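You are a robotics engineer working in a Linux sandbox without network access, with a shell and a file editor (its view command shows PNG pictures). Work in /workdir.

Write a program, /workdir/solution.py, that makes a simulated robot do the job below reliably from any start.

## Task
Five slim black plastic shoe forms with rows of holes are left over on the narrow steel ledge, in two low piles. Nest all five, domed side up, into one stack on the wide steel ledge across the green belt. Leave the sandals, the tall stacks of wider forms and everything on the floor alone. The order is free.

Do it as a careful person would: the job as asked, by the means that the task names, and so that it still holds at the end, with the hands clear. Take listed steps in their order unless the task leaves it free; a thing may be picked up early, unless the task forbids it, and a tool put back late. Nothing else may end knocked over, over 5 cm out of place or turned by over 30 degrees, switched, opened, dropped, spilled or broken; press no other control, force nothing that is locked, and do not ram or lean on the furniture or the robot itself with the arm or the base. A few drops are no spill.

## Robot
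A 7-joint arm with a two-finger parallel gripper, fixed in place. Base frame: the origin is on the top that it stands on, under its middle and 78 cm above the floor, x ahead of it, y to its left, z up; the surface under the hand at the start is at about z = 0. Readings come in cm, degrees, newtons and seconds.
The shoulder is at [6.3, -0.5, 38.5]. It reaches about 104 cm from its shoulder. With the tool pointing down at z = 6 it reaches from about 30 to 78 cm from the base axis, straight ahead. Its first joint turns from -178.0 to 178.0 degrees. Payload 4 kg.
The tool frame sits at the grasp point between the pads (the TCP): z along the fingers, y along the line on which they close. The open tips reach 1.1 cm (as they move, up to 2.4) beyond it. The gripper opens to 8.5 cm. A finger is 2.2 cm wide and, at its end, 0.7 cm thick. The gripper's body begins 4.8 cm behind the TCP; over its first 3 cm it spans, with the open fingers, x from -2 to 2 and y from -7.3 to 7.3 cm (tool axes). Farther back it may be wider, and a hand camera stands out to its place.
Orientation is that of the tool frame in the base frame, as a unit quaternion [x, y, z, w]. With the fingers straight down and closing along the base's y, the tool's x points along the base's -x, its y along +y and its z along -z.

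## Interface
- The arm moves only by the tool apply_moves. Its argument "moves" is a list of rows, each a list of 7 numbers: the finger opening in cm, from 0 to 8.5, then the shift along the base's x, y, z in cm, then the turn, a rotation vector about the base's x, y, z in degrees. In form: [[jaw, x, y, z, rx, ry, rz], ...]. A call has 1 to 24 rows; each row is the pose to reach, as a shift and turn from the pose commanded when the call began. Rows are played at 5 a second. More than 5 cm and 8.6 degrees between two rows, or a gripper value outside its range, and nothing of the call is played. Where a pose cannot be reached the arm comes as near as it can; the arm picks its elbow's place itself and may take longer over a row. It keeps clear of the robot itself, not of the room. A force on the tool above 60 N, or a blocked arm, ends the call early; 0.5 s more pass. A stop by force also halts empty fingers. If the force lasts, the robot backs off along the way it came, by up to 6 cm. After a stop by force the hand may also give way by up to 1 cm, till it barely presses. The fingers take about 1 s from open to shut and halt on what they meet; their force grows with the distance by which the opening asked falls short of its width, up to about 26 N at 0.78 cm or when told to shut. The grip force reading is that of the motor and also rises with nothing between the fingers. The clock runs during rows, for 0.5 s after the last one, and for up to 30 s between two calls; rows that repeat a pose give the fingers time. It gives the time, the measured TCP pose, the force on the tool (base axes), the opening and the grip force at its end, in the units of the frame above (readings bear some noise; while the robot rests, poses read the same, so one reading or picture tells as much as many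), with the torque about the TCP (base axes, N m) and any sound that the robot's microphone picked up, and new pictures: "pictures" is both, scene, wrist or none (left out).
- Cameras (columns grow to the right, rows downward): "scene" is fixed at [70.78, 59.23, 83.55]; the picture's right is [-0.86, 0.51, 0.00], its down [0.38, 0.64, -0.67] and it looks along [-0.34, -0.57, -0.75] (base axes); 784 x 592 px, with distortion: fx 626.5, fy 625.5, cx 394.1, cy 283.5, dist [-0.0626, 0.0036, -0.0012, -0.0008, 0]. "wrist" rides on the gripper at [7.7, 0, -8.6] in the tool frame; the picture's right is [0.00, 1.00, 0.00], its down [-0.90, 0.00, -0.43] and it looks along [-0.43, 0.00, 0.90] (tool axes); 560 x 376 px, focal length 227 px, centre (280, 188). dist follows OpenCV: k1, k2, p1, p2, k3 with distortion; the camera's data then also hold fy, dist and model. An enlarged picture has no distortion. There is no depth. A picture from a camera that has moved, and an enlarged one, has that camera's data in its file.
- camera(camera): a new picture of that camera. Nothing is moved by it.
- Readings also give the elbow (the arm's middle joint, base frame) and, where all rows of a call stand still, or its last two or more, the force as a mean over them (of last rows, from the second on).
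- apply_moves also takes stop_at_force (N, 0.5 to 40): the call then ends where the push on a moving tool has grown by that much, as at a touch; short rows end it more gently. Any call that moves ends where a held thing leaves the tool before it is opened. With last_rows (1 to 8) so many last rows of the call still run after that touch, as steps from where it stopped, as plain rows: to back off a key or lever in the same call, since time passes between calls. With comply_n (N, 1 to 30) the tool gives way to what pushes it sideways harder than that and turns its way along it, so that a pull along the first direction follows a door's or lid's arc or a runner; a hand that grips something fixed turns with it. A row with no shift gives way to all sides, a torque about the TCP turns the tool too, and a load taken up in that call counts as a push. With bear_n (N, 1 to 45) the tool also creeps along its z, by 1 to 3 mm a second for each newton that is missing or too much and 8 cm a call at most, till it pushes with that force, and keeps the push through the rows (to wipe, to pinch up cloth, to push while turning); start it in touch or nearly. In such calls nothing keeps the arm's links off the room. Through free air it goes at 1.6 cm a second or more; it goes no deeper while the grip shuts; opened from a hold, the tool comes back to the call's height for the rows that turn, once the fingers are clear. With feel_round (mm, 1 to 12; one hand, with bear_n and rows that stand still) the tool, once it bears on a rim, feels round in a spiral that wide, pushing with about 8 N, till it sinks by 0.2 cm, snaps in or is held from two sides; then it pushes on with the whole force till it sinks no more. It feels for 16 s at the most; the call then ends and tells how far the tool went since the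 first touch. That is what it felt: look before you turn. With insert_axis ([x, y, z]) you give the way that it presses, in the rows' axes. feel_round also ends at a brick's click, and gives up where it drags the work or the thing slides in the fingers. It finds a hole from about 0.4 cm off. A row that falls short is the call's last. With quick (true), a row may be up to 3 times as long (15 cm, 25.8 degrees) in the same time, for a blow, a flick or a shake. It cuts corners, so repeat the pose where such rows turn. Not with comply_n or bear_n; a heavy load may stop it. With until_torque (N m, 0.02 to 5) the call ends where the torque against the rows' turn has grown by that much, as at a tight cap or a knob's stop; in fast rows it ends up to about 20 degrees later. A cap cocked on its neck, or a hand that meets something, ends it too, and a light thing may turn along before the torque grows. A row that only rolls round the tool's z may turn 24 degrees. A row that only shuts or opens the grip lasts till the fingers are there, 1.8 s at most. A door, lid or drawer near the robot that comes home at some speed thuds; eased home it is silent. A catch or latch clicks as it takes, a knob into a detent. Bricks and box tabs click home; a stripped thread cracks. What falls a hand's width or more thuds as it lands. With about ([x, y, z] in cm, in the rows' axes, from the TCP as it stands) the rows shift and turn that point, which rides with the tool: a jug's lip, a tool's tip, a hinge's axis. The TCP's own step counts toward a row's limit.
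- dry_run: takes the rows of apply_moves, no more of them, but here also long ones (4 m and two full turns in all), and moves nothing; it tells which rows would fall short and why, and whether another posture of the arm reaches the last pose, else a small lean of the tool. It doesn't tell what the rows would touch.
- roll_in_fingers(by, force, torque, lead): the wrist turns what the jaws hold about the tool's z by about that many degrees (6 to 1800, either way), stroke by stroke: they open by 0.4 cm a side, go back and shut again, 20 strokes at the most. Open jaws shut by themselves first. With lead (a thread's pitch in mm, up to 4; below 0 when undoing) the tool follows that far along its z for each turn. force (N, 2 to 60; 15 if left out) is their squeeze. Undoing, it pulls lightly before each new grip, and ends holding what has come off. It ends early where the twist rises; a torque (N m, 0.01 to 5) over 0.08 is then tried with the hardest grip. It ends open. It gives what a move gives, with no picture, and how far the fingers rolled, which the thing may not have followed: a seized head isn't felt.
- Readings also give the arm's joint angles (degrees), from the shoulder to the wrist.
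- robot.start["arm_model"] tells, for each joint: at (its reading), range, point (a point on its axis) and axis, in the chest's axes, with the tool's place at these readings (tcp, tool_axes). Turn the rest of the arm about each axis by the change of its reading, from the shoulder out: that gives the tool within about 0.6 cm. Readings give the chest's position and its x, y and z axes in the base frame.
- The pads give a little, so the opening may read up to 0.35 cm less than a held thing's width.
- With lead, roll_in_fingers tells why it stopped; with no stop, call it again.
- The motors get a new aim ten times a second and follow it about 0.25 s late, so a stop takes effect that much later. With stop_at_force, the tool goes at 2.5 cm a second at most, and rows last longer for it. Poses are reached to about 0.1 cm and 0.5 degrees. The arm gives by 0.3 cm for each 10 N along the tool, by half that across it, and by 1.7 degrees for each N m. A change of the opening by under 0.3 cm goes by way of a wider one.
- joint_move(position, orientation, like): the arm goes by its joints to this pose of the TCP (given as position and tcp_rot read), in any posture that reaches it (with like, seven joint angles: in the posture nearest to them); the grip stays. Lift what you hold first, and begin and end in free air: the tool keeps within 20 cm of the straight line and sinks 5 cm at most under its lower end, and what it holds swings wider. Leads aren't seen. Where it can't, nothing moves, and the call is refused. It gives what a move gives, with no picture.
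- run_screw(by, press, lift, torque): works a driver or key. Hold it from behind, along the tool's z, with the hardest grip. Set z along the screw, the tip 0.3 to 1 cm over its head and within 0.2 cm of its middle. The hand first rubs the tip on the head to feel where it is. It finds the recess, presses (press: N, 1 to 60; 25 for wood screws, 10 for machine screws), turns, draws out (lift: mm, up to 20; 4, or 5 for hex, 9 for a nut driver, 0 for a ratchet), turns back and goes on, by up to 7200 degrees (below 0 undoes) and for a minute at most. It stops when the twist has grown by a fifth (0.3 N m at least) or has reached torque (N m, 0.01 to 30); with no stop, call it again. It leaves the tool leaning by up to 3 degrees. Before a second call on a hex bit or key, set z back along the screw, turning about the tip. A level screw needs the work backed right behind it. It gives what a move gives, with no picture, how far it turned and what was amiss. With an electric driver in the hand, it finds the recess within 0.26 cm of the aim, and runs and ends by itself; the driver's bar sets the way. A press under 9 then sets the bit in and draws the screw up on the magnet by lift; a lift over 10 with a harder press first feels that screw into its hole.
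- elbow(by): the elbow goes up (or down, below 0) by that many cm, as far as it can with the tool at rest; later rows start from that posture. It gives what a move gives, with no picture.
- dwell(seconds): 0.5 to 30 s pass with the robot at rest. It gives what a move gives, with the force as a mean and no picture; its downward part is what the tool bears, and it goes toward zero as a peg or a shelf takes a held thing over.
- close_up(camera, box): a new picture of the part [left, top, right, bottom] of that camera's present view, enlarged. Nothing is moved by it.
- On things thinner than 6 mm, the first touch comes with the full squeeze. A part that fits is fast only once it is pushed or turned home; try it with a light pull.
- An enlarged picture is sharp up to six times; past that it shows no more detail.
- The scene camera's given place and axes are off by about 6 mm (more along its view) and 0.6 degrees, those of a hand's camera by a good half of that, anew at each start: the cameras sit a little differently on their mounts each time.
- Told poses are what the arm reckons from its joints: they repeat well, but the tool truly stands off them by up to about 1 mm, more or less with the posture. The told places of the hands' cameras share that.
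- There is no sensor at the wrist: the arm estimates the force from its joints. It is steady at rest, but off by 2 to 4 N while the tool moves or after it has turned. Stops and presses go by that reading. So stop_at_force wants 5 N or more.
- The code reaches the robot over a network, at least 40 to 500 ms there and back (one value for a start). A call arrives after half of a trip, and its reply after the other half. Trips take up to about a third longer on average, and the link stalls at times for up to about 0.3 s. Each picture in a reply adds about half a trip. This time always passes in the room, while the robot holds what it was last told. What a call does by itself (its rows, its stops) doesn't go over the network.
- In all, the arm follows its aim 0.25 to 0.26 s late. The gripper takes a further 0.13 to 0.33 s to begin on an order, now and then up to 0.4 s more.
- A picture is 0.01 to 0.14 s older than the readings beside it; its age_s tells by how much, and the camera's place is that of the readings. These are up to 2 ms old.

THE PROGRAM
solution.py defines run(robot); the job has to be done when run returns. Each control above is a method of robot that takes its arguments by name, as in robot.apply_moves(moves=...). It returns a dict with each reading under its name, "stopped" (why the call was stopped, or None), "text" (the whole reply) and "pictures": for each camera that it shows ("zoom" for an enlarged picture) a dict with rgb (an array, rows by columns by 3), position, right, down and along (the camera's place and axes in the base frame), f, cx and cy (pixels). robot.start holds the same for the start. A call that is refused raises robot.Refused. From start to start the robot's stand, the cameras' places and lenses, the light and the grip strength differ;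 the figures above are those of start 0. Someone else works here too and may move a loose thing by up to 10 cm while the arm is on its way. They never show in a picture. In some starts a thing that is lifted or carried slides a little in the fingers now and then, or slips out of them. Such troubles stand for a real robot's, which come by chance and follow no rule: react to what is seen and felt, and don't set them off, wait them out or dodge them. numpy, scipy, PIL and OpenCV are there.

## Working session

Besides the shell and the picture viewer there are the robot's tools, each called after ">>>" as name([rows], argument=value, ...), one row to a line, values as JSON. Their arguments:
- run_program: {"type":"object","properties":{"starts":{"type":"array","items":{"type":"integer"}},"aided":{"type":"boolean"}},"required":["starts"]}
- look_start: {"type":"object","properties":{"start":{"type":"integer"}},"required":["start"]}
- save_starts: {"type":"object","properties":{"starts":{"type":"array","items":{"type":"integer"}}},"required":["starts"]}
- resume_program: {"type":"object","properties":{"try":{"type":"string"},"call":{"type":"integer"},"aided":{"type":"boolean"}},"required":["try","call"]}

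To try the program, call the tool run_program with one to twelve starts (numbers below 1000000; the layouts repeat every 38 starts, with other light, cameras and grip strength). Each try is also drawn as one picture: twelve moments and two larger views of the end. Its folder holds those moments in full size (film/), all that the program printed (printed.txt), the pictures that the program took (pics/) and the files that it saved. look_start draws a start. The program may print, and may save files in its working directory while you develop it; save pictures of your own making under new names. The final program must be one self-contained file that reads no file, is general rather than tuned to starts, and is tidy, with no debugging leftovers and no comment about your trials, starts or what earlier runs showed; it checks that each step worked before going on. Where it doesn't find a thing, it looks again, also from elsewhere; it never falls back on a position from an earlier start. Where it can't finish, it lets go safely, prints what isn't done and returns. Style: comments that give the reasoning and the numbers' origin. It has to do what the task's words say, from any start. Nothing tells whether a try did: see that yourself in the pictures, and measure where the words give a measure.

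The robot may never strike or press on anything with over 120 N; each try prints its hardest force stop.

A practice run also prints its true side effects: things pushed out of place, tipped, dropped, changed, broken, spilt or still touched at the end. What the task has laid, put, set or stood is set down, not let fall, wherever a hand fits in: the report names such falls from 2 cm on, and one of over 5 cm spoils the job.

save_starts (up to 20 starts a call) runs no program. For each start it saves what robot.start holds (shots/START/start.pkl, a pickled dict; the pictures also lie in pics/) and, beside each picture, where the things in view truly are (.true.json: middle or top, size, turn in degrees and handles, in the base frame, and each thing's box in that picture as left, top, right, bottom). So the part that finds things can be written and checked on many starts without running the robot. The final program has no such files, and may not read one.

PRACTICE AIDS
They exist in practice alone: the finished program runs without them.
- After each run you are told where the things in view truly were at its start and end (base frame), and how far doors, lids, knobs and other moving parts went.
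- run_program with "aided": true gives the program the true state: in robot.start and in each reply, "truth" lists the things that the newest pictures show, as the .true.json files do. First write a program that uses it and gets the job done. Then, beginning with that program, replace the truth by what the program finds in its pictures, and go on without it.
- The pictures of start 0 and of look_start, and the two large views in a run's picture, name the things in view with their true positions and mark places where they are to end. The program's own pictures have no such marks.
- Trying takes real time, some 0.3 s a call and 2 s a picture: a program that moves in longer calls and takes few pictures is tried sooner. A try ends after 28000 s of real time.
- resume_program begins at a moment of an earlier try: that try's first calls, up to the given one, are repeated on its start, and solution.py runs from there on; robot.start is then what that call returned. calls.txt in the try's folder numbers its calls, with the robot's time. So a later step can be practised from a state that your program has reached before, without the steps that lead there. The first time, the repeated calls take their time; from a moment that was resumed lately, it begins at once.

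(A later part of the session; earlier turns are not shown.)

View /tmp/v/c.png

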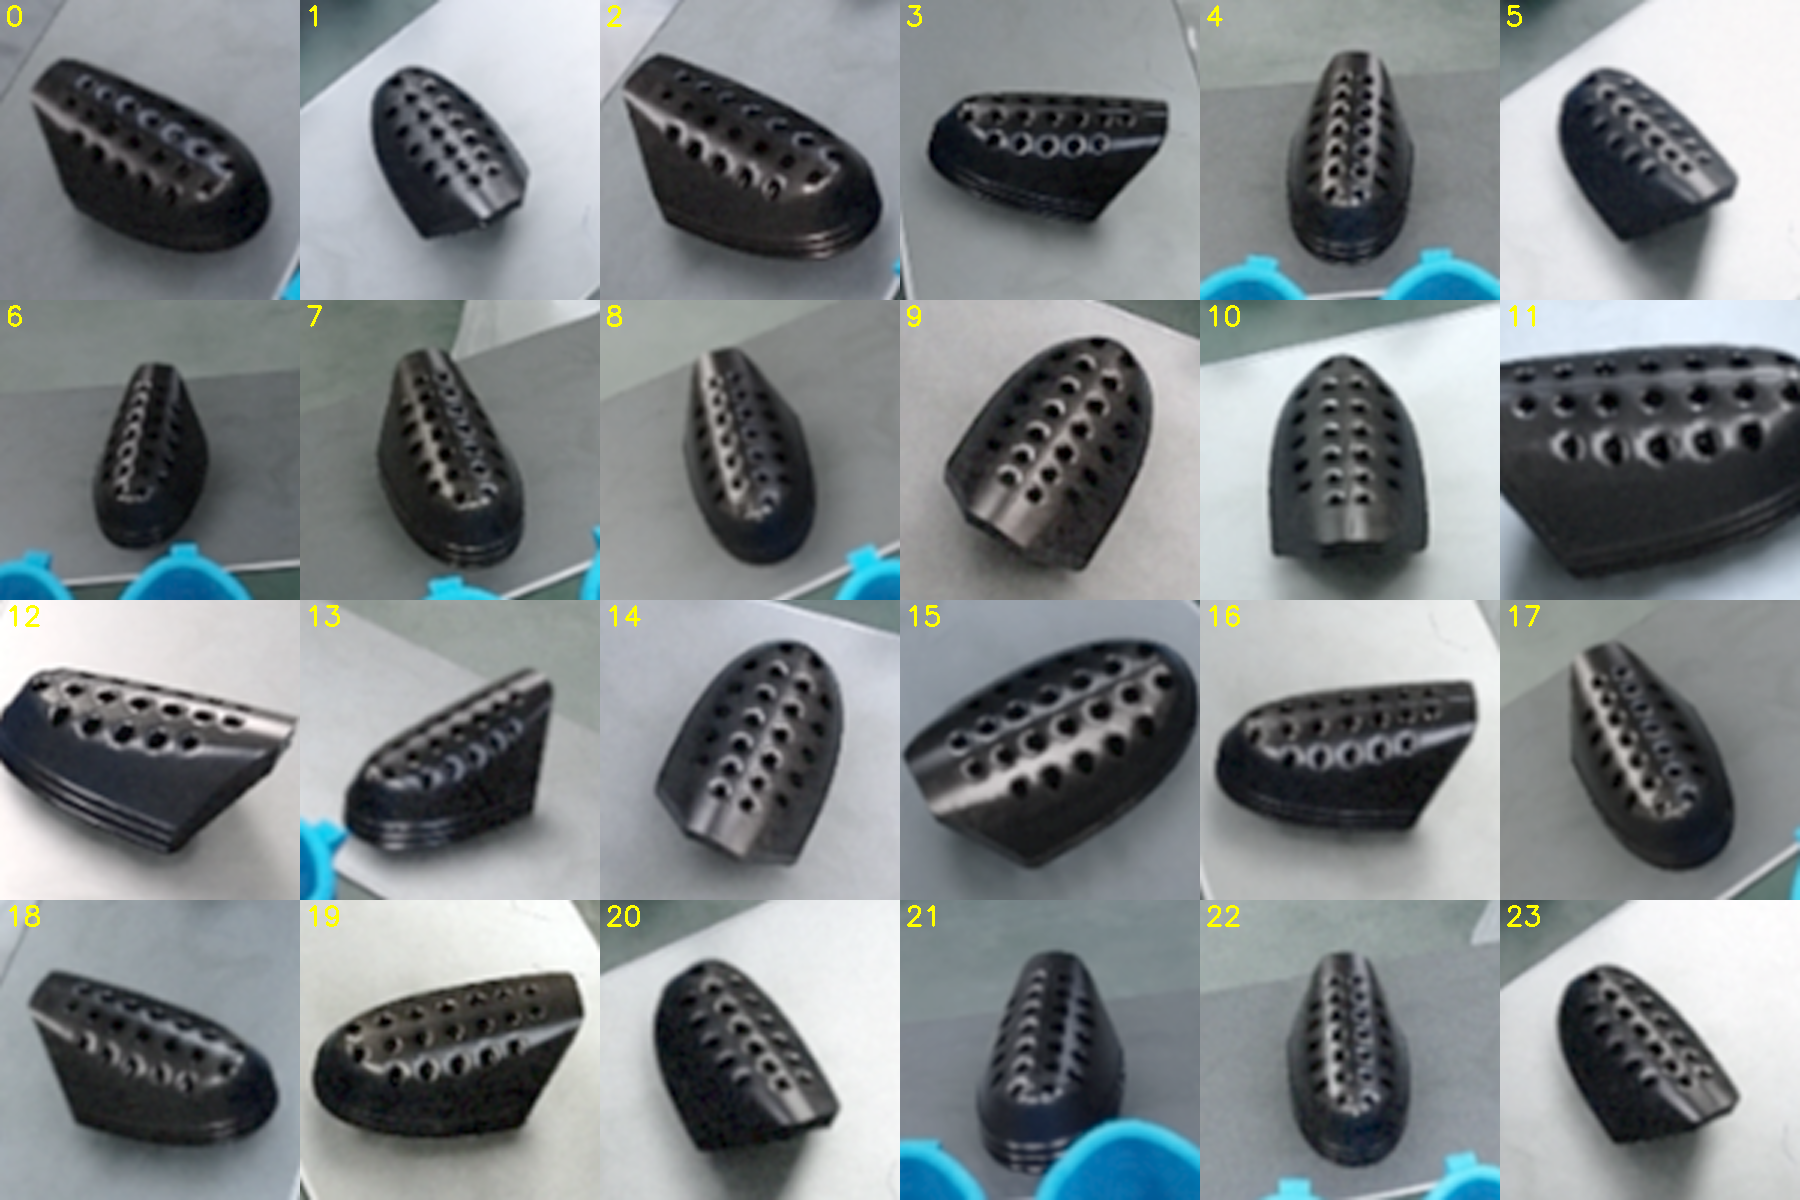

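```bash
mkdir -p /workdir/dev; cd /workdir/dev; cat > explib.py <<'E'
import numpy as np, cv2, pickle, json, time
from scipy.spatial.transform import Rotation as Rot

def toolR(yaw, pitch=0.0, roll=0.0):
    """yaw: heading (deg) of -tool x (where the camera looks to); pitch>0 leans the fingers toward that heading."""
    R0=np.array([[-1,0,0],[0,1,0],[0,0,-1.]])
    return Rot.from_euler('z',yaw,degrees=True).as_matrix()@Rot.from_euler('y',-pitch,degrees=True).as_matrix()@Rot.from_euler('x',roll,degrees=True).as_matrix()@R0

class Arm:
    def __init__(s,robot):
        s.r=robot; s.last=robot.start; s.jaw=8.5; s.log=[]
        s.sync()
    def sync(s):
        s.p=np.array(s.last['position'],float); s.R=Rot.from_quat(s.last['tcp_rot']).as_matrix()
    def note(s,tag=''):
        l=s.last
        print(tag,'t',l['clock'],'p',l['position'],'F',l['contact_force'],'T',l['ft_torque'],'w',l['gripper_width'],'ff',l['finger_force'],'J',l['joint angles'],'stop',l['stopped'])
    def go(s,p=None,R=None,jaw=None,step=4.0,astep=7.0,hold=0,**kw):
        p=s.p if p is None else np.array(p,float); R=s.R if R is None else R
        if jaw is not None: s.jaw=jaw
        while True:
            d=p-s.p; rv=Rot.from_matrix(R@s.R.T).as_rotvec(degrees=True)
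            n=int(max(1,np.ceil(np.linalg.norm(d)/step),np.ceil(np.linalg.norm(rv)/astep)))
            m=min(n,24-hold)
            rows=[[s.jaw,*(d*(i+1)/n),*(rv*(i+1)/n)] for i in range(m)]
            rows+= [rows[-1]]*hold
            k=dict(kw)
            if m<n: k.pop('pictures',None)
            s.last=s.r.apply_moves(moves=[[float(x) for x in r] for r in rows],**k)
            if s.last['stopped']:
                s.sync(); return s.last
            s.p=s.p+d*m/n; s.R=Rot.from_rotvec(rv*m/n,degrees=True).as_matrix()@s.R
            if m==n: return s.last
    def save(s,name,rep=None):
        rep=rep or s.last
        pickle.dump(rep,open(name+'.pkl','wb'))

def proj(c,P):
    P=np.atleast_2d(P)-c['position']
    x=P@c['right']/(P@c['along']); y=P@c['down']/(P@c['along'])
    if 'dist' in c:
        k1,k2,p1,p2,k3=c['dist']; r2=x*x+y*y; g=1+k1*r2+k2*r2*r2+k3*r2**3
        x,y=x*g+2*p1*x*y+p2*(r2+2*x*x), y*g+p1*(r2+2*y*y)+2*p2*x*y
    return np.c_[c['f']*x+c['cx'],c.get('fy',c['f'])*y+c['cy']]
def forms(rep):
    t=rep['truth']
    if isinstance(t,dict): t=t.get('things',t)
    return [x for x in t if x['name'].startswith('slim')]
E
cat > e1.py <<'E'
def run(robot):
    a=Arm(robot)
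    print(type(robot.start['truth']), str(robot.start['truth'])[:1500])
    print([x for x in dir(robot) if not x.startswith('_')])
    c=np.array([74.1,-1.7,3.0])
    k=0
    def shot():
        nonlocal k
        w=a.last['pictures']['wrist']
        u=proj(w,c)[0]; d=np.linalg.norm(w['position']-c); h=227*8.5/d
        box=[max(0,u[0]-h*1.2),max(0,u[1]-h),min(560,u[0]+h*1.2),min(376,u[1]+h)]
        z=robot.close_up(camera='wrist',box=[int(b) for b in box])
        a.save(f'v{k}'); a.save(f'z{k}',z); k+=1
        if k==1: print(z['text'],{q:v for q,v in z['pictures']['zoom'].items() if q!='rgb'},z['pictures']['zoom']['rgb'].shape)
    def view(yaw,pitch,dist,off=0):
        R=toolR(yaw,pitch)
        along=R@np.array([-0.43,0,0.9]); 
        look=Rot.from_rotvec(R[:,1]*off,degrees=True).apply(along)
        cam=c-look*dist
        p=cam-R@np.array([7.7,0,-8.6])
        a.go([*a.p[:2],24]); a.go([*p[:2],24],R); a.go(p,R,pictures='wrist',hold=1); a.note(f'view {yaw} {pitch}'); shot()
    view(-57,0,24,20)
    print(a.last['text'])
    view(-57,25,22,15)
    view(-10,25,22,15)
    view(33,0,24,20)
    view(33,25,22,15)
    view(33,50,26,15)
    view(75,25,22,15)
    view(123,0,24,20)
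    view(123,0,22,0)
    print(robot.dry_run(moves=[[8.5,30,0,0,0,0,0]]))
E
cat explib.py e1.py > ../solution.py
```

```text
(no output)
```

>>> run_program(starts=[0], aided=true)

```text
start 0: the program ran to its end; ended at 46 s after 37 calls; force stops 0; side effects: none; picture: runs/003_start0/film.png
truly, at the start (base frame, cm): slim shoe form middle [74.1, -1.7, 3.6], turned 33.0 degrees; slim shoe form middle [74.1, -1.7, 2.9], turned 33.0 degrees; slim shoe form middle [74.0, -1.7, 2.3], turned 33.0 degrees; slim shoe form middle [60.1, -18.5, 3.0], turned 92.0 degrees; slim shoe form middle [60.0, -18.5, 2.3], turned 92.0 degrees; sandal strap middle [54.7, 14.1, 5.7], turned to -0.0 degrees (shut 0.0, open 125.0); sandal strap middle [64.6, 22.4, 5.7], turned to -0.0 degrees (shut 0.0, open 125.0); sandal middle [56.3, 12.9, 3.5], turned 43.0 degrees; sandal strap middle [42.0, -1.4, 5.7], turned to -0.0 degrees (shut 0.0, open 125.0); sandal middle [65.3, 20.5, 3.5], turned 28.0 degrees; sandal middle [43.5, -2.6, 3.5], turned 43.0 degrees; sandal strap middle [35.3, -9.6, 5.7], turned to -0.0 degrees (shut 0.0, open 125.0)
truly, at the end (base frame, cm): slim shoe form middle [74.1, -1.7, 3.6], turned 33.0 degrees; slim shoe form middle [74.1, -1.7, 2.9], turned 33.0 degrees; slim shoe form middle [74.0, -1.7, 2.3], turned 33.0 degrees; slim shoe form middle [60.1, -18.5, 3.0], turned 92.0 degrees; slim shoe form middle [60.0, -18.5, 2.3], turned 92.0 degrees; sandal strap middle [54.7, 14.1, 5.7], turned to -0.0 degrees (shut 0.0, open 125.0); sandal middle [56.3, 12.9, 3.5], turned 43.0 degrees; sandal strap middle [64.6, 22.4, 5.7], turned to -0.0 degrees (shut 0.0, open 125.0); sandal middle [65.3, 20.5, 3.5], turned 28.0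 degrees; sandal strap middle [42.0, -1.4, 5.7], turned to -0.0 degrees (shut 0.0, open 125.0); sandal middle [43.5, -2.6, 3.5], turned 43.0 degrees; wide shoe form middle [47.1, -28.8, 13.4], turned 46.0 degrees; wide shoe form middle [47.1, -28.8, 14.0], turned 46.0 degrees; wide shoe form middle [47.2, -28.9, 12.8], turned 46.0 degrees; wide shoe form middle [47.2, -28.9, 12.2], turned 46.0 degrees; wide shoe form middle [47.3, -29.0, 11.6], turned 46.0 degrees
truly, parts that move: sandal strap turns from 0 (shut) to 125 (open) degrees: -0 at the start, -0 to -0 on the way, -0 at the end; sandal strap turns from 0 (shut) to 125 (open) degrees: -0 at the start, -0 to -0 on the way, -0 at the end; sandal strap turns from 0 (shut) to 125 (open) degrees: -0 at the start, -0 to -0 on the way, -0 at the end; sandal strap turns from 0 (shut) to 125 (open) degrees: -0 at the start, -0 to -0 on the way, -0 at the end; sandal strap turns from 0 (shut) to 125 (open) degrees: -0 at the start, -0 to -0 on the way, -0 at the end
ow 1 (row 1: joint 4 at its end (1 is at the shoulder); short by 24.5 cm and 0.0 degrees; no clear posture reaches the last pose from here)', 'truth': [{'name': 'slim shoe form', 'centre': [74.1, -1.7, 3.6], 'size': [7.5, 12.1, 4.7], 'yaw': 33.0, 'tilt': 0, 'foot_top_z': [1.2, 5.9]}, {'name': 'slim shoe form', 'centre': [74.1, -1.7, 2.9], 'size': [7.5, 12.1, 4.7], 'yaw': 33.0, 'tilt': 0, 'foot_top_z': [0.6, 5.3]}, {'name': 'slim shoe form', 'centre': [74.0, -1.7, 2.3], 'size': [7.5, 12.1, 4.7], 'yaw': 33.0, 'tilt': 0, 'foot_top_z': [0.0, 4.7]}, {'name': 'slim shoe form', 'centre': [60.1, -18.5, 3.0], 'size': [7.5, 12.1, 4.7], 'yaw': 92.0, 'tilt': 0, 'foot_top_z': [0.6, 5.3]}, {'name': 'slim shoe form', 'centre': [60.0, -18.5, 2.3], 'size': [7.5, 12.1, 4.7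], 'yaw': 92.0, 'tilt': 0, 'foot_top_z': [0.0, 4.7]}, {'name': 'sandal strap', 'centre': [54.7, 14.1, 5.7], 'handles': [[51.2, 10.9, 4.0]], 'moves': 'turns', 'axis': [-0.68, 0.73, 0.0], 'pivot': [59.0, 16.6, 2.5], 'now': -0.0, 'shut_open': [0.0, 125.0]}, {'name': 'sandal', 'centre': [56.3, 12.9, 3.5], 'size': [9.8, 22.6, 7.6], 'yaw': 43.0, 'tilt': 0, 'foot_top_z': [-0.3, 7.3]}, {'name': 'sandal strap', 'centre': [64.6, 22.4, 5.7], 'handles': [[68.9, 24.6, 4.0]], 'moves': 'turns', 'axis': [0.47, -0.88, 0.0], 'pivot': [61.0, 19.2, 2.5], 'now': -0.0, 'shut_open': [0.0, 125.0]}, {'name': 'sandal', 'centre': [65.3, 20.5, 3.5], 'size': [9.8, 22.6, 7.6], 'yaw': 28.0, 'tilt': 0, 'foot_top_z': [-0.3, 7.3]}, {'name': 'sandal strap', 'centre': [42.0, -1.4, 5.7], 'handles': [[38.5, -4.7, 4.0]], 'moves': 'turns', 'axis': [-0.68, 0.73, 0.0], 'pivot': [46.2, 1.1, 2.5], 'now': -0.0, 'shut_open': [0.0, 125.0]}, {'name': 'sandal', 'centre': [43.5, -2.6, 3.5], 'size': [9.8, 22.6, 7.6], 'yaw': 43.0, 'tilt': 0, 'foot_top_z': [-0.3, 7.3]}, {'name': 'wide shoe form', 'centre': [47.1, -28.8, 13.4], 'size': [8.3, 13.0, 3.6], 'yaw': 46.0, 'tilt': 0, 'foot_top_z': [11.6, 15.2]}, {'name': 'wide shoe form', 'centre': [47.1, -28.8, 14.0], 'size': [8.3, 13.0, 3.6], 'yaw': 46.0, 'tilt': 0, 'foot_top_z': [12.1, 15.8]}, {'name': 'wide shoe form', 'centre': [47.2, -28.9, 12.8], 'size': [8.3, 13.0, 3.6], 'yaw': 46.0, 'tilt': 0, 'foot_top_z': [11.0, 14.6]}, {'name': 'wide shoe form', 'centre': [47.2, -28.9, 12.2], 'size': [8.3, 13.0, 3.6], 'yaw': 46.0, 'tilt': 0, 'foot_top_z': [10.4, 14.1]}, {'name': 'wide shoe form', 'centre': [47.3, -29.0, 11.6], 'size': [8.3, 13.0, 3.6], 'yaw': 46.0, 'tilt': 0, 'foot_top_z': [9.8, 13.5]}], 'pictures': {}}
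```

```bash
cd /workdir/runs/003_start0; ls -R . | head -80; cut -c1-900 printed.txt; cat calls.txt | head -50 | cut -c1-200
```

```text
.:
calls.txt
film
film.png
pics
printed.txt
solution.py
v0.pkl
v1.pkl
v2.pkl
v3.pkl
v4.pkl
v5.pkl
v6.pkl
v7.pkl
v8.pkl
z0.pkl
z1.pkl
z2.pkl
z3.pkl
z4.pkl
z5.pkl
z6.pkl
z7.pkl
z8.pkl

./film:
00_0s.png
01_6s.png
02_6s.png
03_11s.png
04_17s.png
05_22s.png
06_22s.png
07_27s.png
08_36s.png
09_42s.png
10_42s.png
11_46s.png

./pics:
000_scene.json
000_scene.png
000_wrist.json
000_wrist.png
004_wrist.json
004_wrist.png
005_zoom.json
005_zoom.png
008_wrist.json
008_wrist.png
010_zoom.json
010_zoom.png
013_wrist.json
013_wrist.png
015_zoom.json
015_zoom.png
018_wrist.json
018_wrist.png
020_zoom.json
020_zoom.png
023_wrist.json
023_wrist.png
024_zoom.json
024_zoom.png
028_wrist.json
028_wrist.png
029_zoom.json
029_zoom.png
033_wrist.json
033_wrist.png
034_zoom.json
034_zoom.png
037_wrist.json
037_wrist.png
039_zoom.json
039_zoom.png
042_wrist.json
042_wrist.png
043_zoom.json
<class 'list'> [{'name': 'slim shoe form', 'centre': [74.1, -1.7, 3.6], 'size': [7.5, 12.1, 4.7], 'yaw': 33.0, 'tilt': 0, 'foot_top_z': [1.2, 5.9]}, {'name': 'slim shoe form', 'centre': [74.1, -1.7, 2.9], 'size': [7.5, 12.1, 4.7], 'yaw': 33.0, 'tilt': 0, 'foot_top_z': [0.6, 5.3]}, {'name': 'slim shoe form', 'centre': [74.0, -1.7, 2.3], 'size': [7.5, 12.1, 4.7], 'yaw': 33.0, 'tilt': 0, 'foot_top_z': [0.0, 4.7]}, {'name': 'slim shoe form', 'centre': [60.1, -18.5, 3.0], 'size': [7.5, 12.1, 4.7], 'yaw': 92.0, 'tilt': 0, 'foot_top_z': [0.6, 5.3]}, {'name': 'slim shoe form', 'centre': [60.0, -18.5, 2.3], 'size': [7.5, 12.1, 4.7], 'yaw': 92.0, 'tilt': 0, 'foot_top_z': [0.0, 4.7]}, {'name': 'sandal strap', 'centre': [54.7, 14.1, 5.7], 'handles': [[51.2, 10.9, 4.0]], 'moves': 'turns',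 'axis': [-0.68, 0.73, 0.0], 'pivot': [59.0, 16.6, 2.5], 'now': -0.0, 'shut_open': [0.0, 125.0]}, {'name': 'sandal
['Refused', 'start']
view -57 0 t 6.8 p [77.03, -6.22, 18.29] F [2.0, -4.2, 0.7] T [0.66, 0.45, 0.02] w 8.53 ff 0.0 J [-4.5, 71.7, 3.1, 22.7, -2.8, 85.7, 128.8] stop None
2.34 times; it has an f, cx and cy of its own {'position': array([72.91,  0.2 , 26.88]), 'right': array([ 0.8375,  0.5465, -0.0021]), 'down': array([ 0.4936, -0.7547,  0.4322]), 'along': array([ 0.2346, -0.3629, -0.9018]), 'f': 530.5, 'cx': 281.2, 'cy': 385.3, 'age_s': 0.038} (376, 560, 3)
clock: 6.8
position: [77.03, -6.22, 18.29]
tcp_rot: [0.476, 0.879, -0.001, 0.0]
contact_force: [2.0, -4.2, 0.7]
ft_torque: [0.66, 0.45, 0.02]
gripper_width: 8.53
finger_force: 0.0
joint angles: [-4.5, 71.7, 3.1, 22.7, -2.8, 85.7, 128.8]
elbow: [45.8, -3.7, 51.68]
joints allow a turn about the tool's z of: [310.0, -50.0]
chest position: [0.0, -0.02, 38.47]
chest axes: [[1.0, 0.0, 0.0], [0.0, 1.0, 0.0], [0.0, 0.0, 1.0]]
view -57 25 t 11.3 p [72.93, 0.11, 16.42] F [2.9, -3.3, 3.2] T [0.67, 0.51, -0.03] w 8.53 ff 0.1 J [19.0, 56.5, 17.9, 68.5, 11.2, 47.0, 105.8] stop None
view -10 25 t 16.6 p [71.99, -1.29, 16.31] F [0.1, -1.1, 0.5] T [0.19, 0.03, 0.17] w 8.53 ff 0.0 J [-0.1, 47.7, -1.7, 87.8, 16.6, 20.6, 155.0] stop None
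view 33 0 t 21.8 p [76.67, 0.47, 18.28] F [-1.1, -0.3, -1.2] T [0.2, -0.13, 0.22] w 8.53 ff 0.0 J [-18.9, 81.6, -89.8, 46.4, 86.8, 88.4, 172.6] stop None
view 33 25 t 25.8 p [70.25, -3.66, 16.26] F [-1.6, 0.8, -0.1] T [0.05, -0.19, 0.05] w 8.53 ff 0.0 J [-48.8, 89.4, -94.2, 92.0, 99.1, 63.7, 154.3] stop None
view 33 50 t 29.8 p [62.81, -8.5, 16.06] F [-1.4, 0.3, -0.3] T [0.07, -0.16, 0.03] w 8.53 ff 0.0 J [-75.2, 102.0, -88.7, 113.7, 114.7, 37.9, 154.1] stop None
view 75 25 t 36.8 p [71.56, -4.51, 16.32] F [-2.8, 2.1, -3.3] T [0.12, -0.43, -0.14] w 8.53 ff 0.2 J [-22.5, 60.3, -9.2, 62.9, 151.5, -58.3, 95.1] stop None
view 123 0 t 41.6 p [69.14, 2.04, 18.19] F [-4.0, 4.0, -4.2] T [-0.19, -0.5, 0.14] w 8.53 ff 0.0 J [6.4, 56.8, 19.8, 59.0, 154.3, -69.4, 125.2] stop None
view 123 0 t 45.4 p [73.02, -3.89, 14.17] F [-4.6, 3.6, -2.6] T [-0.21, -0.5, 0.11] w 8.53 ff 0.0 J [-0.1, 66.3, 20.8, 45.0, 152.5, -74.1, 128.1] stop None
{'stopped': None, 'text': 'would fall short: row 1 (row 1: joint 4 at its end (1 is at the shoulder); short by 24.5 cm and 0.0 degrees; no clear posture reaches the last pose from here)', 'would fall short': 'row 1 (row 1: joint 4 at its end (1 is at the shoulder); short by 24.5 cm and 0.0 degrees; no clear posture reaches the last pose from here)', 'truth': [{'name': 'slim shoe form', 'centre': [74.1, -1.7, 3.6], 'size': [7.5, 12.1, 4.7], 'yaw': 33.0, 'tilt': 0, 'foot_top_z': [1.2, 5.9]}, {'name': 'slim shoe form', 'centre': [74.1, -1.7, 2.9], 'size': [7.5, 12.1, 4.7], 'yaw': 33.0, 'tilt': 0, 'foot_top_z': [0.6, 5.3]}, {'name': 'slim shoe form', 'centre': [74.0, -1.7, 2.3], 'size': [7.5, 12.1, 4.7], 'yaw': 33.0, 'tilt': 0, 'foot_top_z': [0.0, 4.7]}, {'name': 'slim shoe form', 'centre': [60.1, -18.5, 3.0], 'size': [7.5, 12.1, 4.7], 'yaw': 92.0, 'tilt': 0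, 'foot_top_z': [0.6, 5.3]}, {'nam
1 1.0 s apply_moves
2 5.6 s apply_moves
3 6.8 s apply_moves
4 7.0 s close_up
5 8.2 s apply_moves
6 9.9 s apply_moves
7 11.3 s apply_moves
8 11.5 s close_up
9 13.3 s apply_moves
10 15.4 s apply_moves
11 16.6 s apply_moves
12 16.8 s close_up
13 17.9 s apply_moves
14 20.5 s apply_moves
15 21.8 s apply_moves
16 22.0 s close_up
17 23.1 s apply_moves
18 24.6 s apply_moves
19 25.8 s apply_moves
20 26.0 s close_up
21 27.1 s apply_moves
22 28.6 s apply_moves
23 29.8 s apply_moves
24 30.0 s close_up
25 31.3 s apply_moves
26 35.6 s apply_moves
27 36.8 s apply_moves
28 37.0 s close_up
29 38.1 s apply_moves
30 40.4 s apply_moves
31 41.6 s apply_moves
32 41.8 s close_up
33 42.9 s apply_moves
34 44.0 s apply_moves
35 45.4 s apply_moves
36 45.6 s close_up
37 45.8 s dry_run
```

View /workdir/runs/003_start0/film.png

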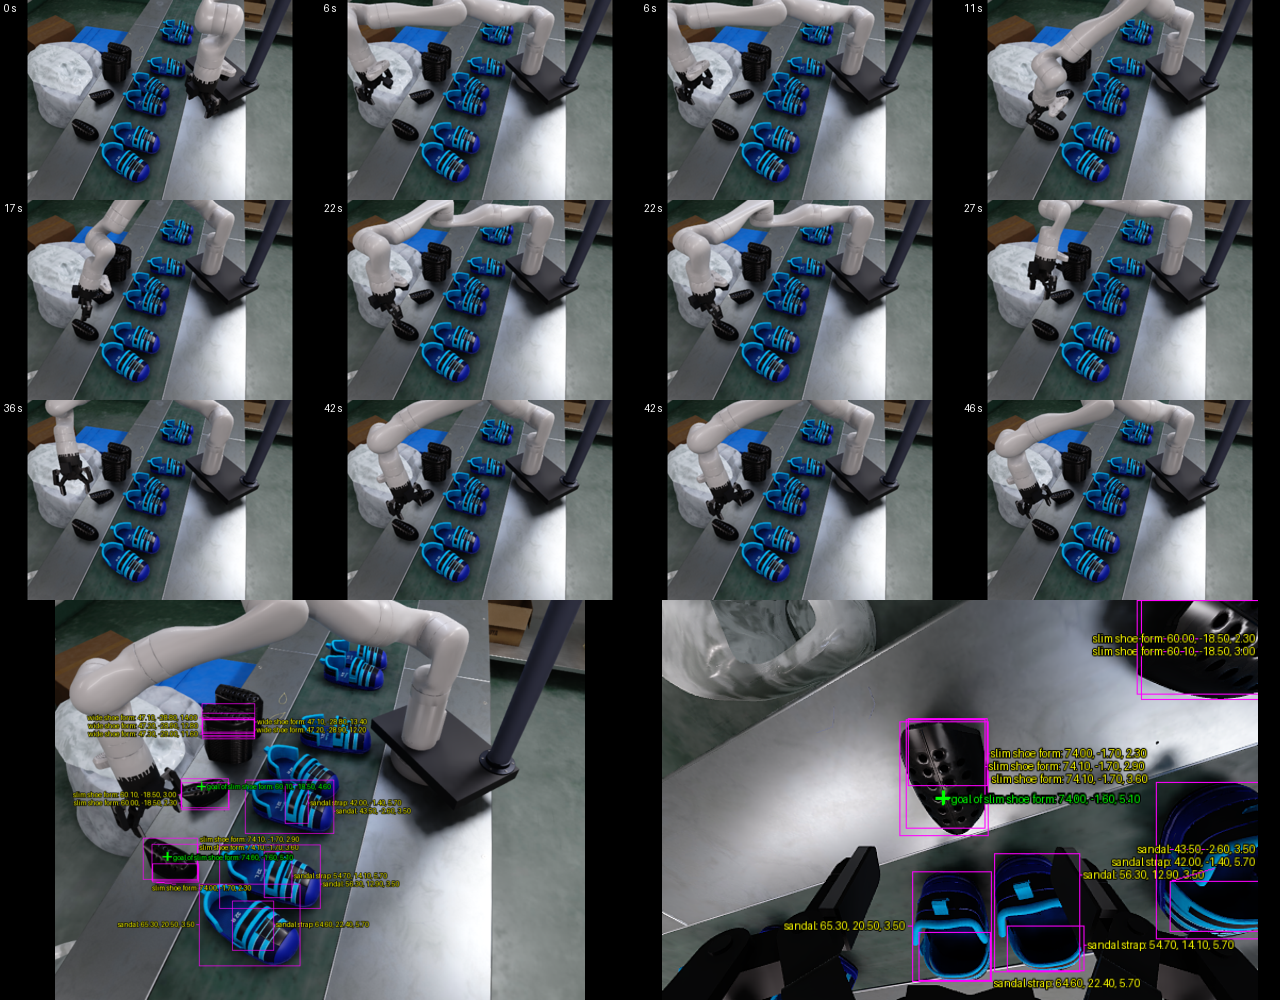

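```bash
cd /workdir/runs/003_start0; cat > /tmp/m.py <<'E'
import pickle,numpy as np,cv2,json
ims=[]
for k in range(9):
    d=pickle.load(open(f'z{k}.pkl','rb'))
    im=d['pictures']['zoom']['rgb'][...,::-1]
    print(im.shape,d['pictures']['zoom']['f'])
    im=(255*(im/255.)**0.6).astype(np.uint8)
    o=np.zeros((400,600,3),np.uint8); o[:im.shape[0],:im.shape[1]]=im
    cv2.putText(o,str(k),(5,25),0,0.9,(0,255,255),2)
    ims.append(o)
cv2.imwrite(f'/tmp/v/c.png',np.vstack([np.hstack(ims[i*3:i*3+3]) for i in range(3)]))
E
python3 /tmp/m.py
```

```text
(376, 560, 3) 530.5
(376, 560, 3) 485.3
(376, 560, 3) 485.3
(376, 560, 3) 517.6
(376, 560, 3) 499.5
(376, 560, 3) 597.3
(376, 560, 3) 490.9
(376, 560, 3) 514.5
(376, 560, 3) 477.1
```

View /tmp/v/c.png

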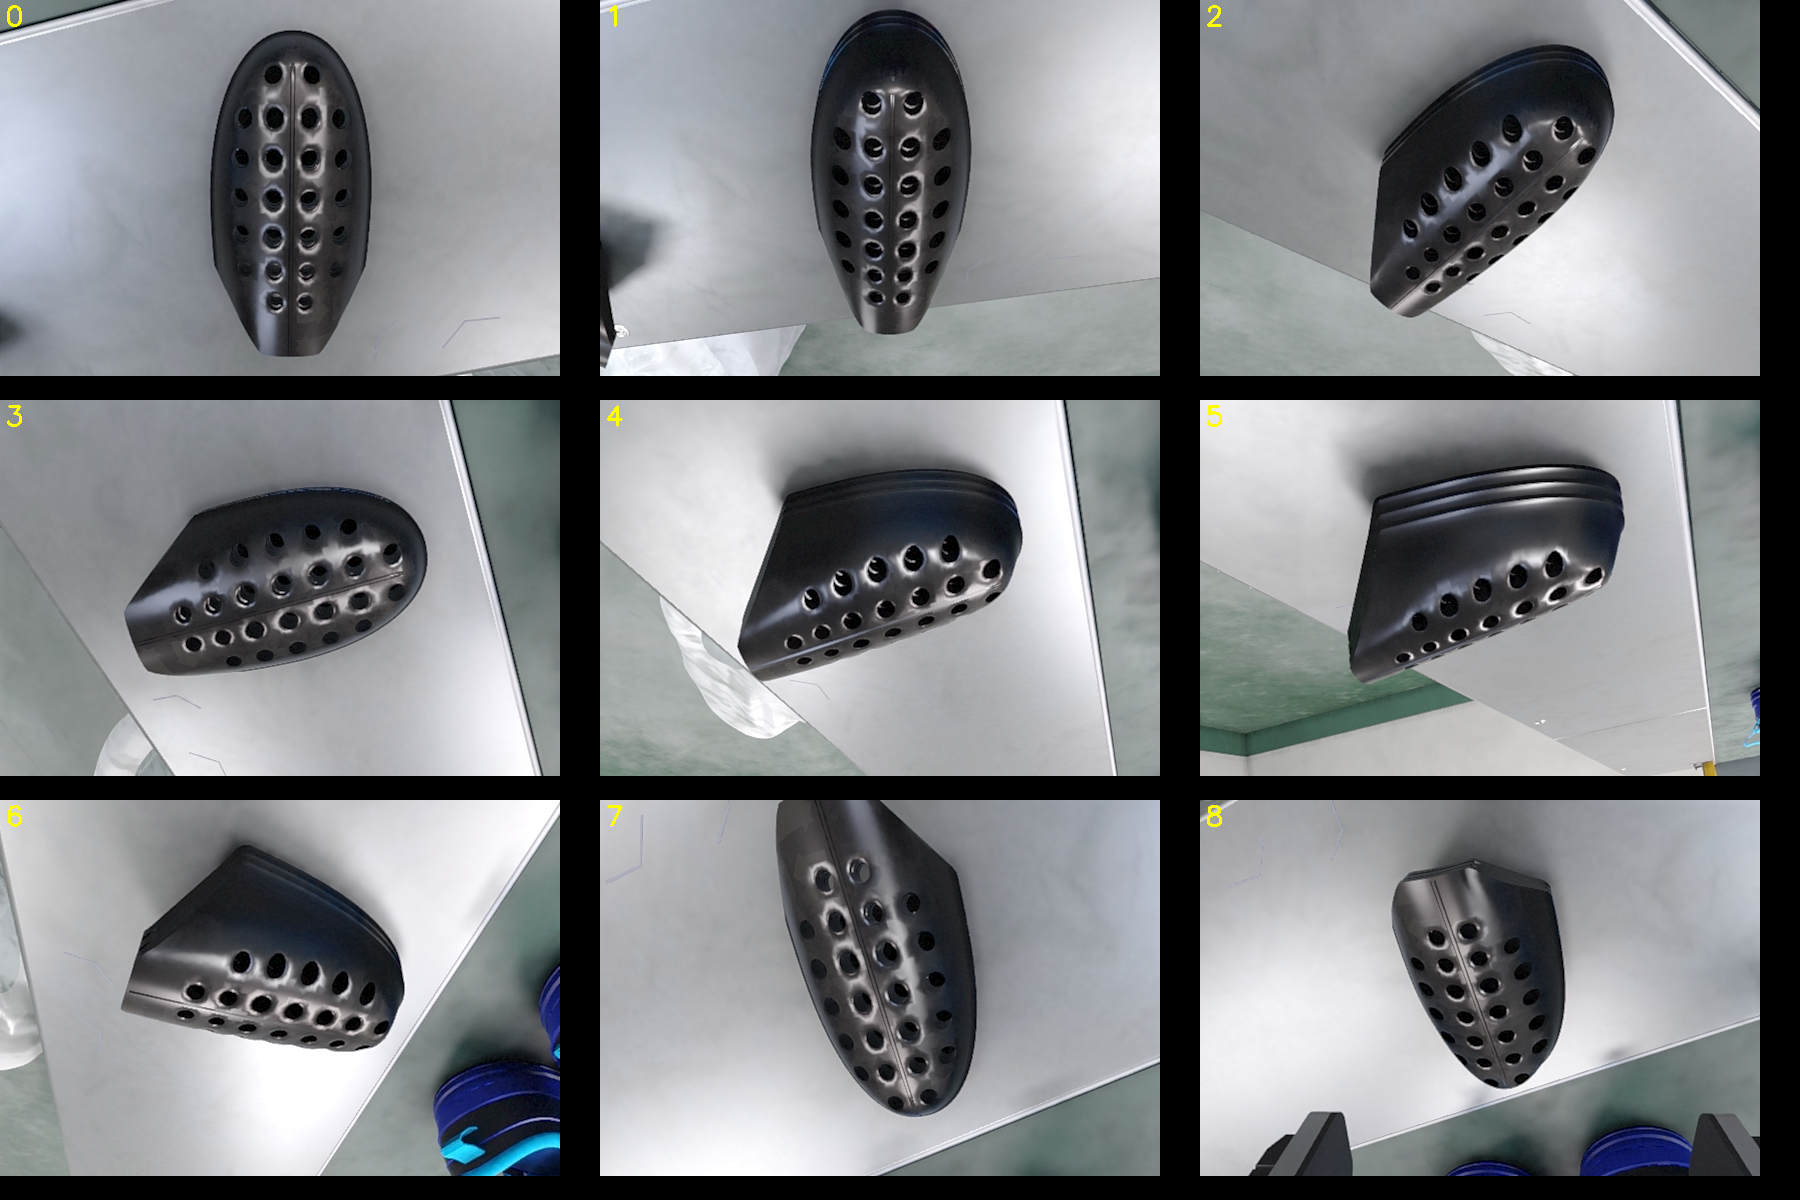

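```bash
cd /workdir/dev; cat > fitshape.py <<'E'
import pickle,numpy as np,cv2
from scipy.spatial.transform import Rotation as Rot
from scipy.optimize import least_squares
from scipy.spatial import ConvexHull
from scipy import ndimage as ndi
D='/workdir/runs/003_start0/'
views=[]
for k in range(9):
    z=pickle.load(open(D+f'z{k}.pkl','rb'))['pictures']['zoom']; v=pickle.load(open(D+f'v{k}.pkl','rb'))
    g=cv2.GaussianBlur(z['rgb'].astype(np.float32).mean(2),(0,0),0.7)
    m=g<52
    m=ndi.binary_closing(m,iterations=2)
    lab,n=ndi.label(m); sz=ndi.sum(m,lab,range(1,n+1)); m=ndi.binary_fill_holes(lab==1+np.argmax(sz))
    cs,_=cv2.findContours(m.astype(np.uint8),cv2.RETR_EXTERNAL,cv2.CHAIN_APPROX_NONE)
    c=max(cs,key=len)[:,0].astype(float)
    hull=cv2.convexHull(c.astype(np.float32))
    keep=np.array([cv2.pointPolygonTest(hull,tuple(map(float,p)),True)<2.0 for p in c])
    c=c[keep&(c[:,1]>3)&(c[:,1]<372)][::4]
    views.append((z,c,Rot.from_quat(v['tcp_rot']).as_matrix()))
def shape(s):
    W,yt,yr0,yr1,H1,H0,p,q,a,e,b,f,tap=s
    u=np.r_[0,1e-3,np.linspace(0.07,1,45)**2]
    y=yt-u*(yt-yr1); d=yt-y
    w=W*(1-np.clip(1-d/a,0,1)**e)**(1/e)*(1+tap*(y-yr0))
    h=(H0+(H1-H0)*u)*(1-np.clip(1-d/b,0,1)**f)**(1/f)
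    t=np.linspace(0,1,25)
    # each station is kept from the rear cut upward
    zc=np.clip((yr0-y)/(yr0-yr1),0,1)*s_cut[0]
    t0=np.arcsin(np.clip(zc/np.maximum(h,1e-6),0,1)**(q/2))
    th=t0[:,None]+(np.pi/2-t0[:,None])*t[None]
    X=w[:,None]*np.abs(np.cos(th))**(2/p); Z=h[:,None]*np.sin(th)**(2/q); Y=y[:,None]+0*X
    P=np.c_[X.ravel(),Y.ravel(),Z.ravel()]
    P=np.r_[P,[[W*1.0,yr0,0]]]
    return np.r_[P,P*[-1,1,1]]
s_cut=[4.0]
def cam(z,R,e):
    dR=R@Rot.from_rotvec(e[3:],degrees=True).as_matrix()@R.T
    return z['position']+R@e[:3], np.array([dR@z['right'],dR@z['down'],dR@z['along']])
def sd(uv,c):
    h=ConvexHull(uv); return (c@h.equations[:,:2].T+h.equations[:,2]).max(1),uv[h.vertices]
def res(x,draw=False):
    s=x[:13]; s_cut[0]=x[13]; e=x[14:20]; px,py,yaw=x[20:23]; step=x[23]
    P=shape(s); P=np.r_[P[P[:,2]<0.3],P+[0,0,2*step]]
    P=P@Rot.from_euler('z',yaw,degrees=True).as_matrix().T+[px,py,0]
    out=[];ims=[]
    for z,c,R in views:
        o,A=cam(z,R,e); Q=(P-o)@A.T; uv=Q[:,:2]/Q[:,2:]*z['f']+[z['cx']-0.5,z['cy']-0.5]
        r,h=sd(uv,c); out.append(r+0.5)
        if draw:
            im=(255*(z['rgb'][...,::-1]/255.)**0.6).astype(np.uint8).copy()
            cv2.polylines(im,[np.int32(h*16)],True,(0,0,255),1,cv2.LINE_AA,4); ims.append(im)
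    if draw: cv2.imwrite('/tmp/v/c.png',np.vstack([np.hstack(ims[i*3:i*3+3]) for i in range(3)]))
    return np.r_[np.concatenate(out),e[:3]/0.3,e[3:]/0.35,(px-74.07)/0.03,(py+1.68)/0.03,(step-0.62)/0.005]
x0=np.r_[3.2,6,-3,-6,4.7,2.6,2.3,2.3,6,2,1.5,2,0,4.0,np.zeros(6),74.07,-1.68,33,0.62]
r=least_squares(res,x0,loss='soft_l1',f_scale=1,diff_step=None,x_scale=np.r_[[0.1]*12,0.01,0.1,[0.1]*6,.1,.1,.3,.01],max_nfev=60)
np.set_printoptions(precision=3,suppress=True)
print(dict(zip('W,yt,yr0,yr1,H1,H0,p,q,a,e,b,f,tap,cut'.split(','),r.x[:14].round(3).tolist())),r.x[14:],np.sqrt(np.mean(r.fun**2)),np.median(abs(r.fun)))
res(r.x,True)
P=shape(r.x[:13]); print(P.min(0),P.max(0))
for y in (-4,-3,-2,-1,0,1,2,3,4,5):
    ys=P[np.argmin(abs(P[:,1]-y)),1]; Q=P[(P[:,1]==ys)&(P[:,0]>=0)]; Q=Q[np.argsort(Q[:,2])]
    print(round(ys,2),'h',Q[:,2].max().round(2),np.interp([0,.3,.6,1,1.5,2,2.5,3,3.5],Q[:,2],Q[:,0]))
E
time python3 fitshape.py
```

```text
/workdir/dev/fitshape.py:25: RuntimeWarning: divide by zero encountered in power
  h=(H0+(H1-H0)*u)*(1-np.clip(1-d/b,0,1)**f)**(1/f)
/workdir/dev/fitshape.py:25: RuntimeWarning: invalid value encountered in power
  h=(H0+(H1-H0)*u)*(1-np.clip(1-d/b,0,1)**f)**(1/f)
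/workdir/dev/fitshape.py:29: RuntimeWarning: divide by zero encountered in power
  t0=np.arcsin(np.clip(zc/np.maximum(h,1e-6),0,1)**(q/2))
/workdir/dev/fitshape.py:29: RuntimeWarning: invalid value encountered in arcsin
  t0=np.arcsin(np.clip(zc/np.maximum(h,1e-6),0,1)**(q/2))
Traceback (most recent call last):
  File "/workdir/dev/fitshape.py", line 55, in <module>
    r=least_squares(res,x0,loss='soft_l1',f_scale=1,diff_step=None,x_scale=np.r_[[0.1]*12,0.01,0.1,[0.1]*6,.1,.1,.3,.01],max_nfev=60)
  File "/workdir/dev/fitshape.py", line 48, in res
    r,h=sd(uv,c); out.append(r+0.5)
        ~~^^^^^^
  File "/workdir/dev/fitshape.py", line 40, in sd
    h=ConvexHull(uv); return (c@h.equations[:,:2].T+h.equations[:,2]).max(1),uv[h.vertices]
  File "scipy/spatial/_qhull.pyx", line 2492, in scipy.spatial._qhull.ConvexHull.__init__
  File "scipy/spatial/_qhull.pyx", line 284, in scipy.spatial._qhull._Qhull.__init__
ValueError: Points cannot contain NaN

real	0m0.612s
user	0m0.717s
sys	0m0.073s
```

View /tmp/v/c.png

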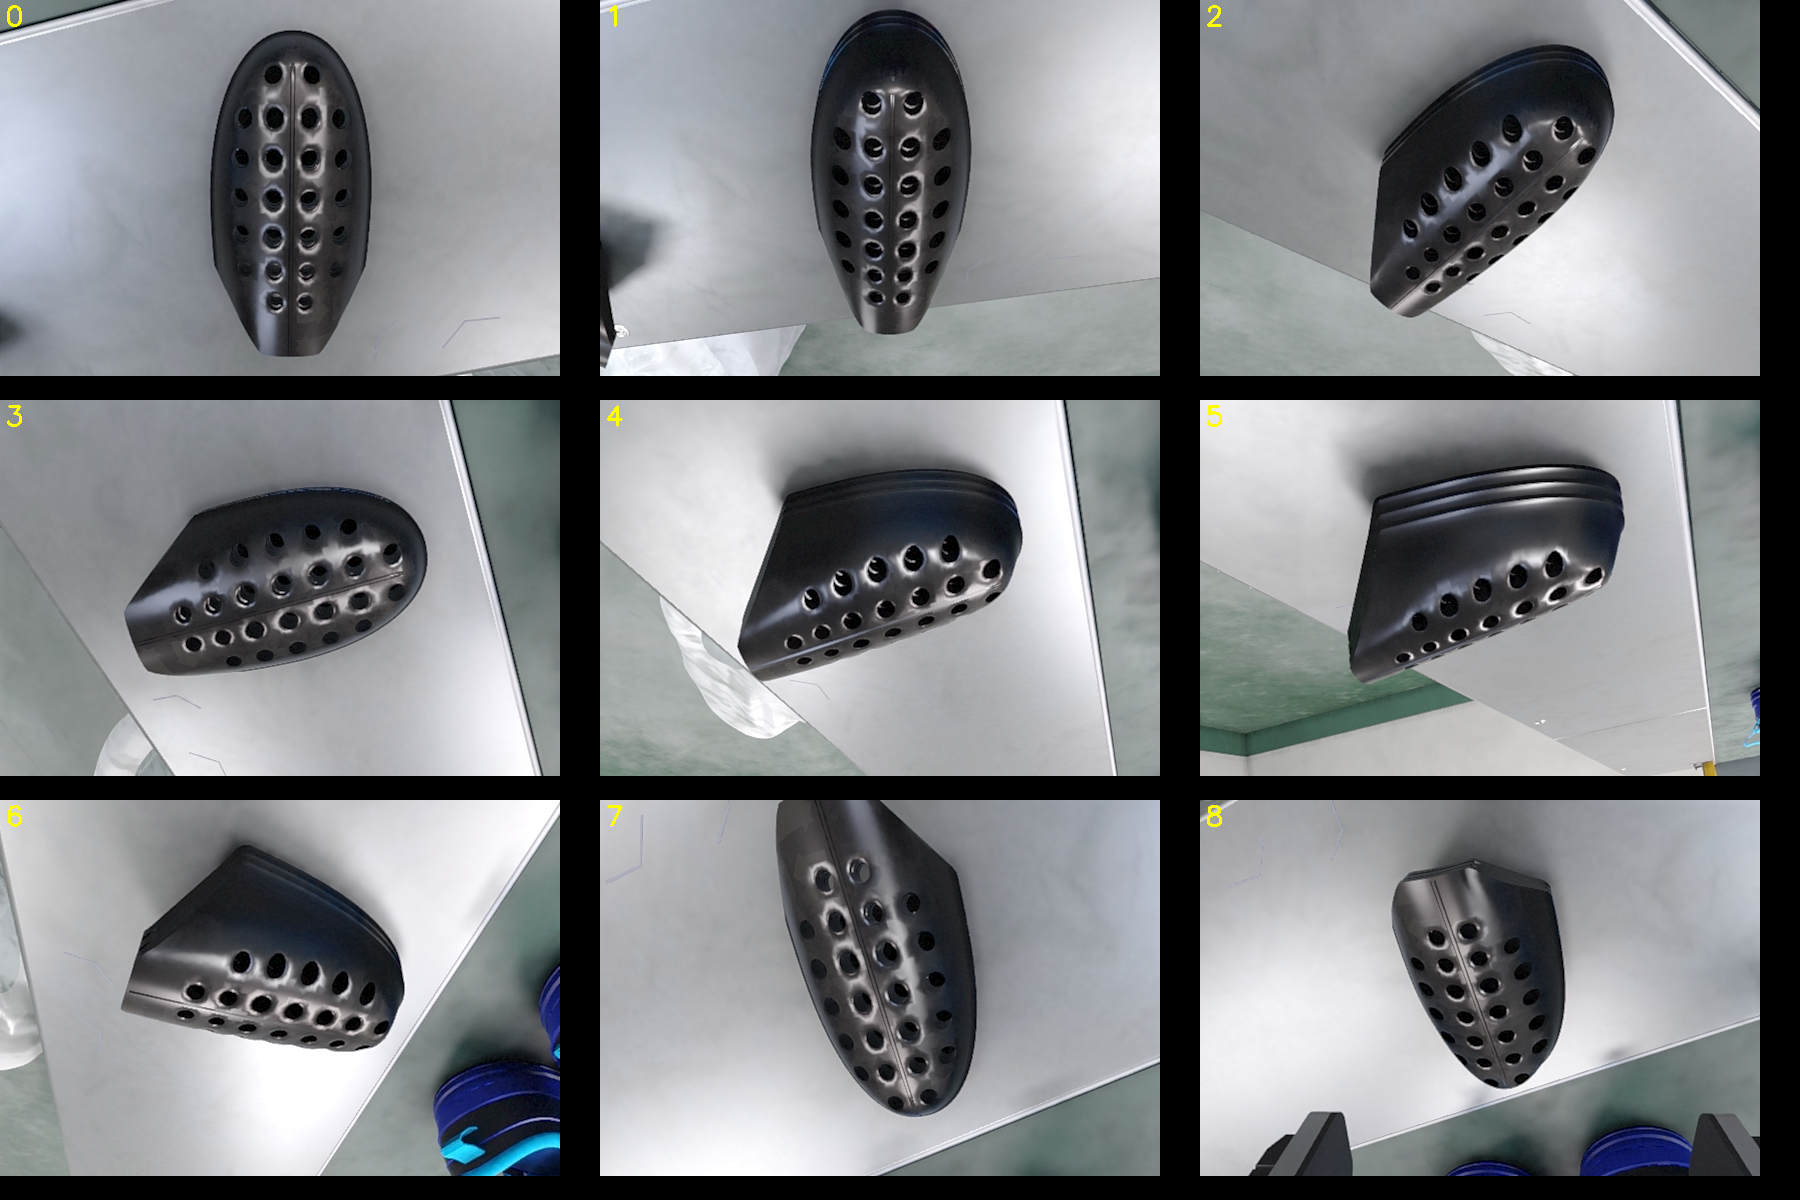

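```bash
cd /workdir/dev; python3 - <<'E'
s=open('fitshape.py').read()
s=s.replace("max_nfev=60)","max_nfev=80,bounds=(np.r_[2,4,-5,-8,3,1,1.1,1.1,2,1.2,0.3,1.1,-.1,2,[-3]*6,70,-5,20,.5],np.r_[4.5,8,0,-5.01,6,5,6,6,12,5,5,6,.1,5,[3]*6,80,5,45,.7]))")
open('fitshape.py','w').write(s)
E
time python3 fitshape.py
```

```text
{'W': 3.622, 'yt': 5.997, 'yr0': -3.27, 'yr1': -6.108, 'H1': 4.708, 'H0': 2.308, 'p': 2.468, 'q': 1.1, 'a': 12.0, 'e': 1.811, 'b': 1.223, 'f': 1.188, 'tap': 0.064, 'cut': 4.085} [-0.209 -0.303  0.455 -0.001  0.334  0.544 74.177 -1.656 32.508  0.64 ] 5.963892649606682 1.4356832561671524
[-3.652 -6.108  0.   ] [3.652 5.997 4.708]
-4.15 h 4.32 [2.972 2.972 2.972 2.972 2.882 2.674 2.432 2.141 1.77 ]
-2.79 h 4.05 [3.538 3.455 3.356 3.208 2.998 2.755 2.468 2.113 1.633]
-1.94 h 3.88 [3.612 3.523 3.416 3.257 3.03  2.766 2.449 2.048 1.462]
-1.13 h 3.72 [3.648 3.554 3.441 3.271 3.029 2.743 2.395 1.94  1.206]
-0.0 h 3.5 [3.634 3.533 3.412 3.23  2.965 2.65  2.257 1.706 0.   ]
1.03 h 3.29 [3.541 3.436 3.31  3.117 2.837 2.496 2.055 1.375 0.   ]
1.96 h 3.11 [3.377 3.269 3.14  2.943 2.652 2.29  1.801 0.899 0.   ]
3.06 h 2.89 [3.056 2.95  2.823 2.627 2.333 1.956 1.407 0.    0.   ]
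3.98 h 2.71 [2.636 2.539 2.42  2.235 1.954 1.58  0.962 0.    0.   ]
5.04 h 2.15 [1.868 1.778 1.666 1.487 1.187 0.658 0.    0.    0.   ]
real	0m3.868s
user	0m6.573s
sys	0m0.072s
```

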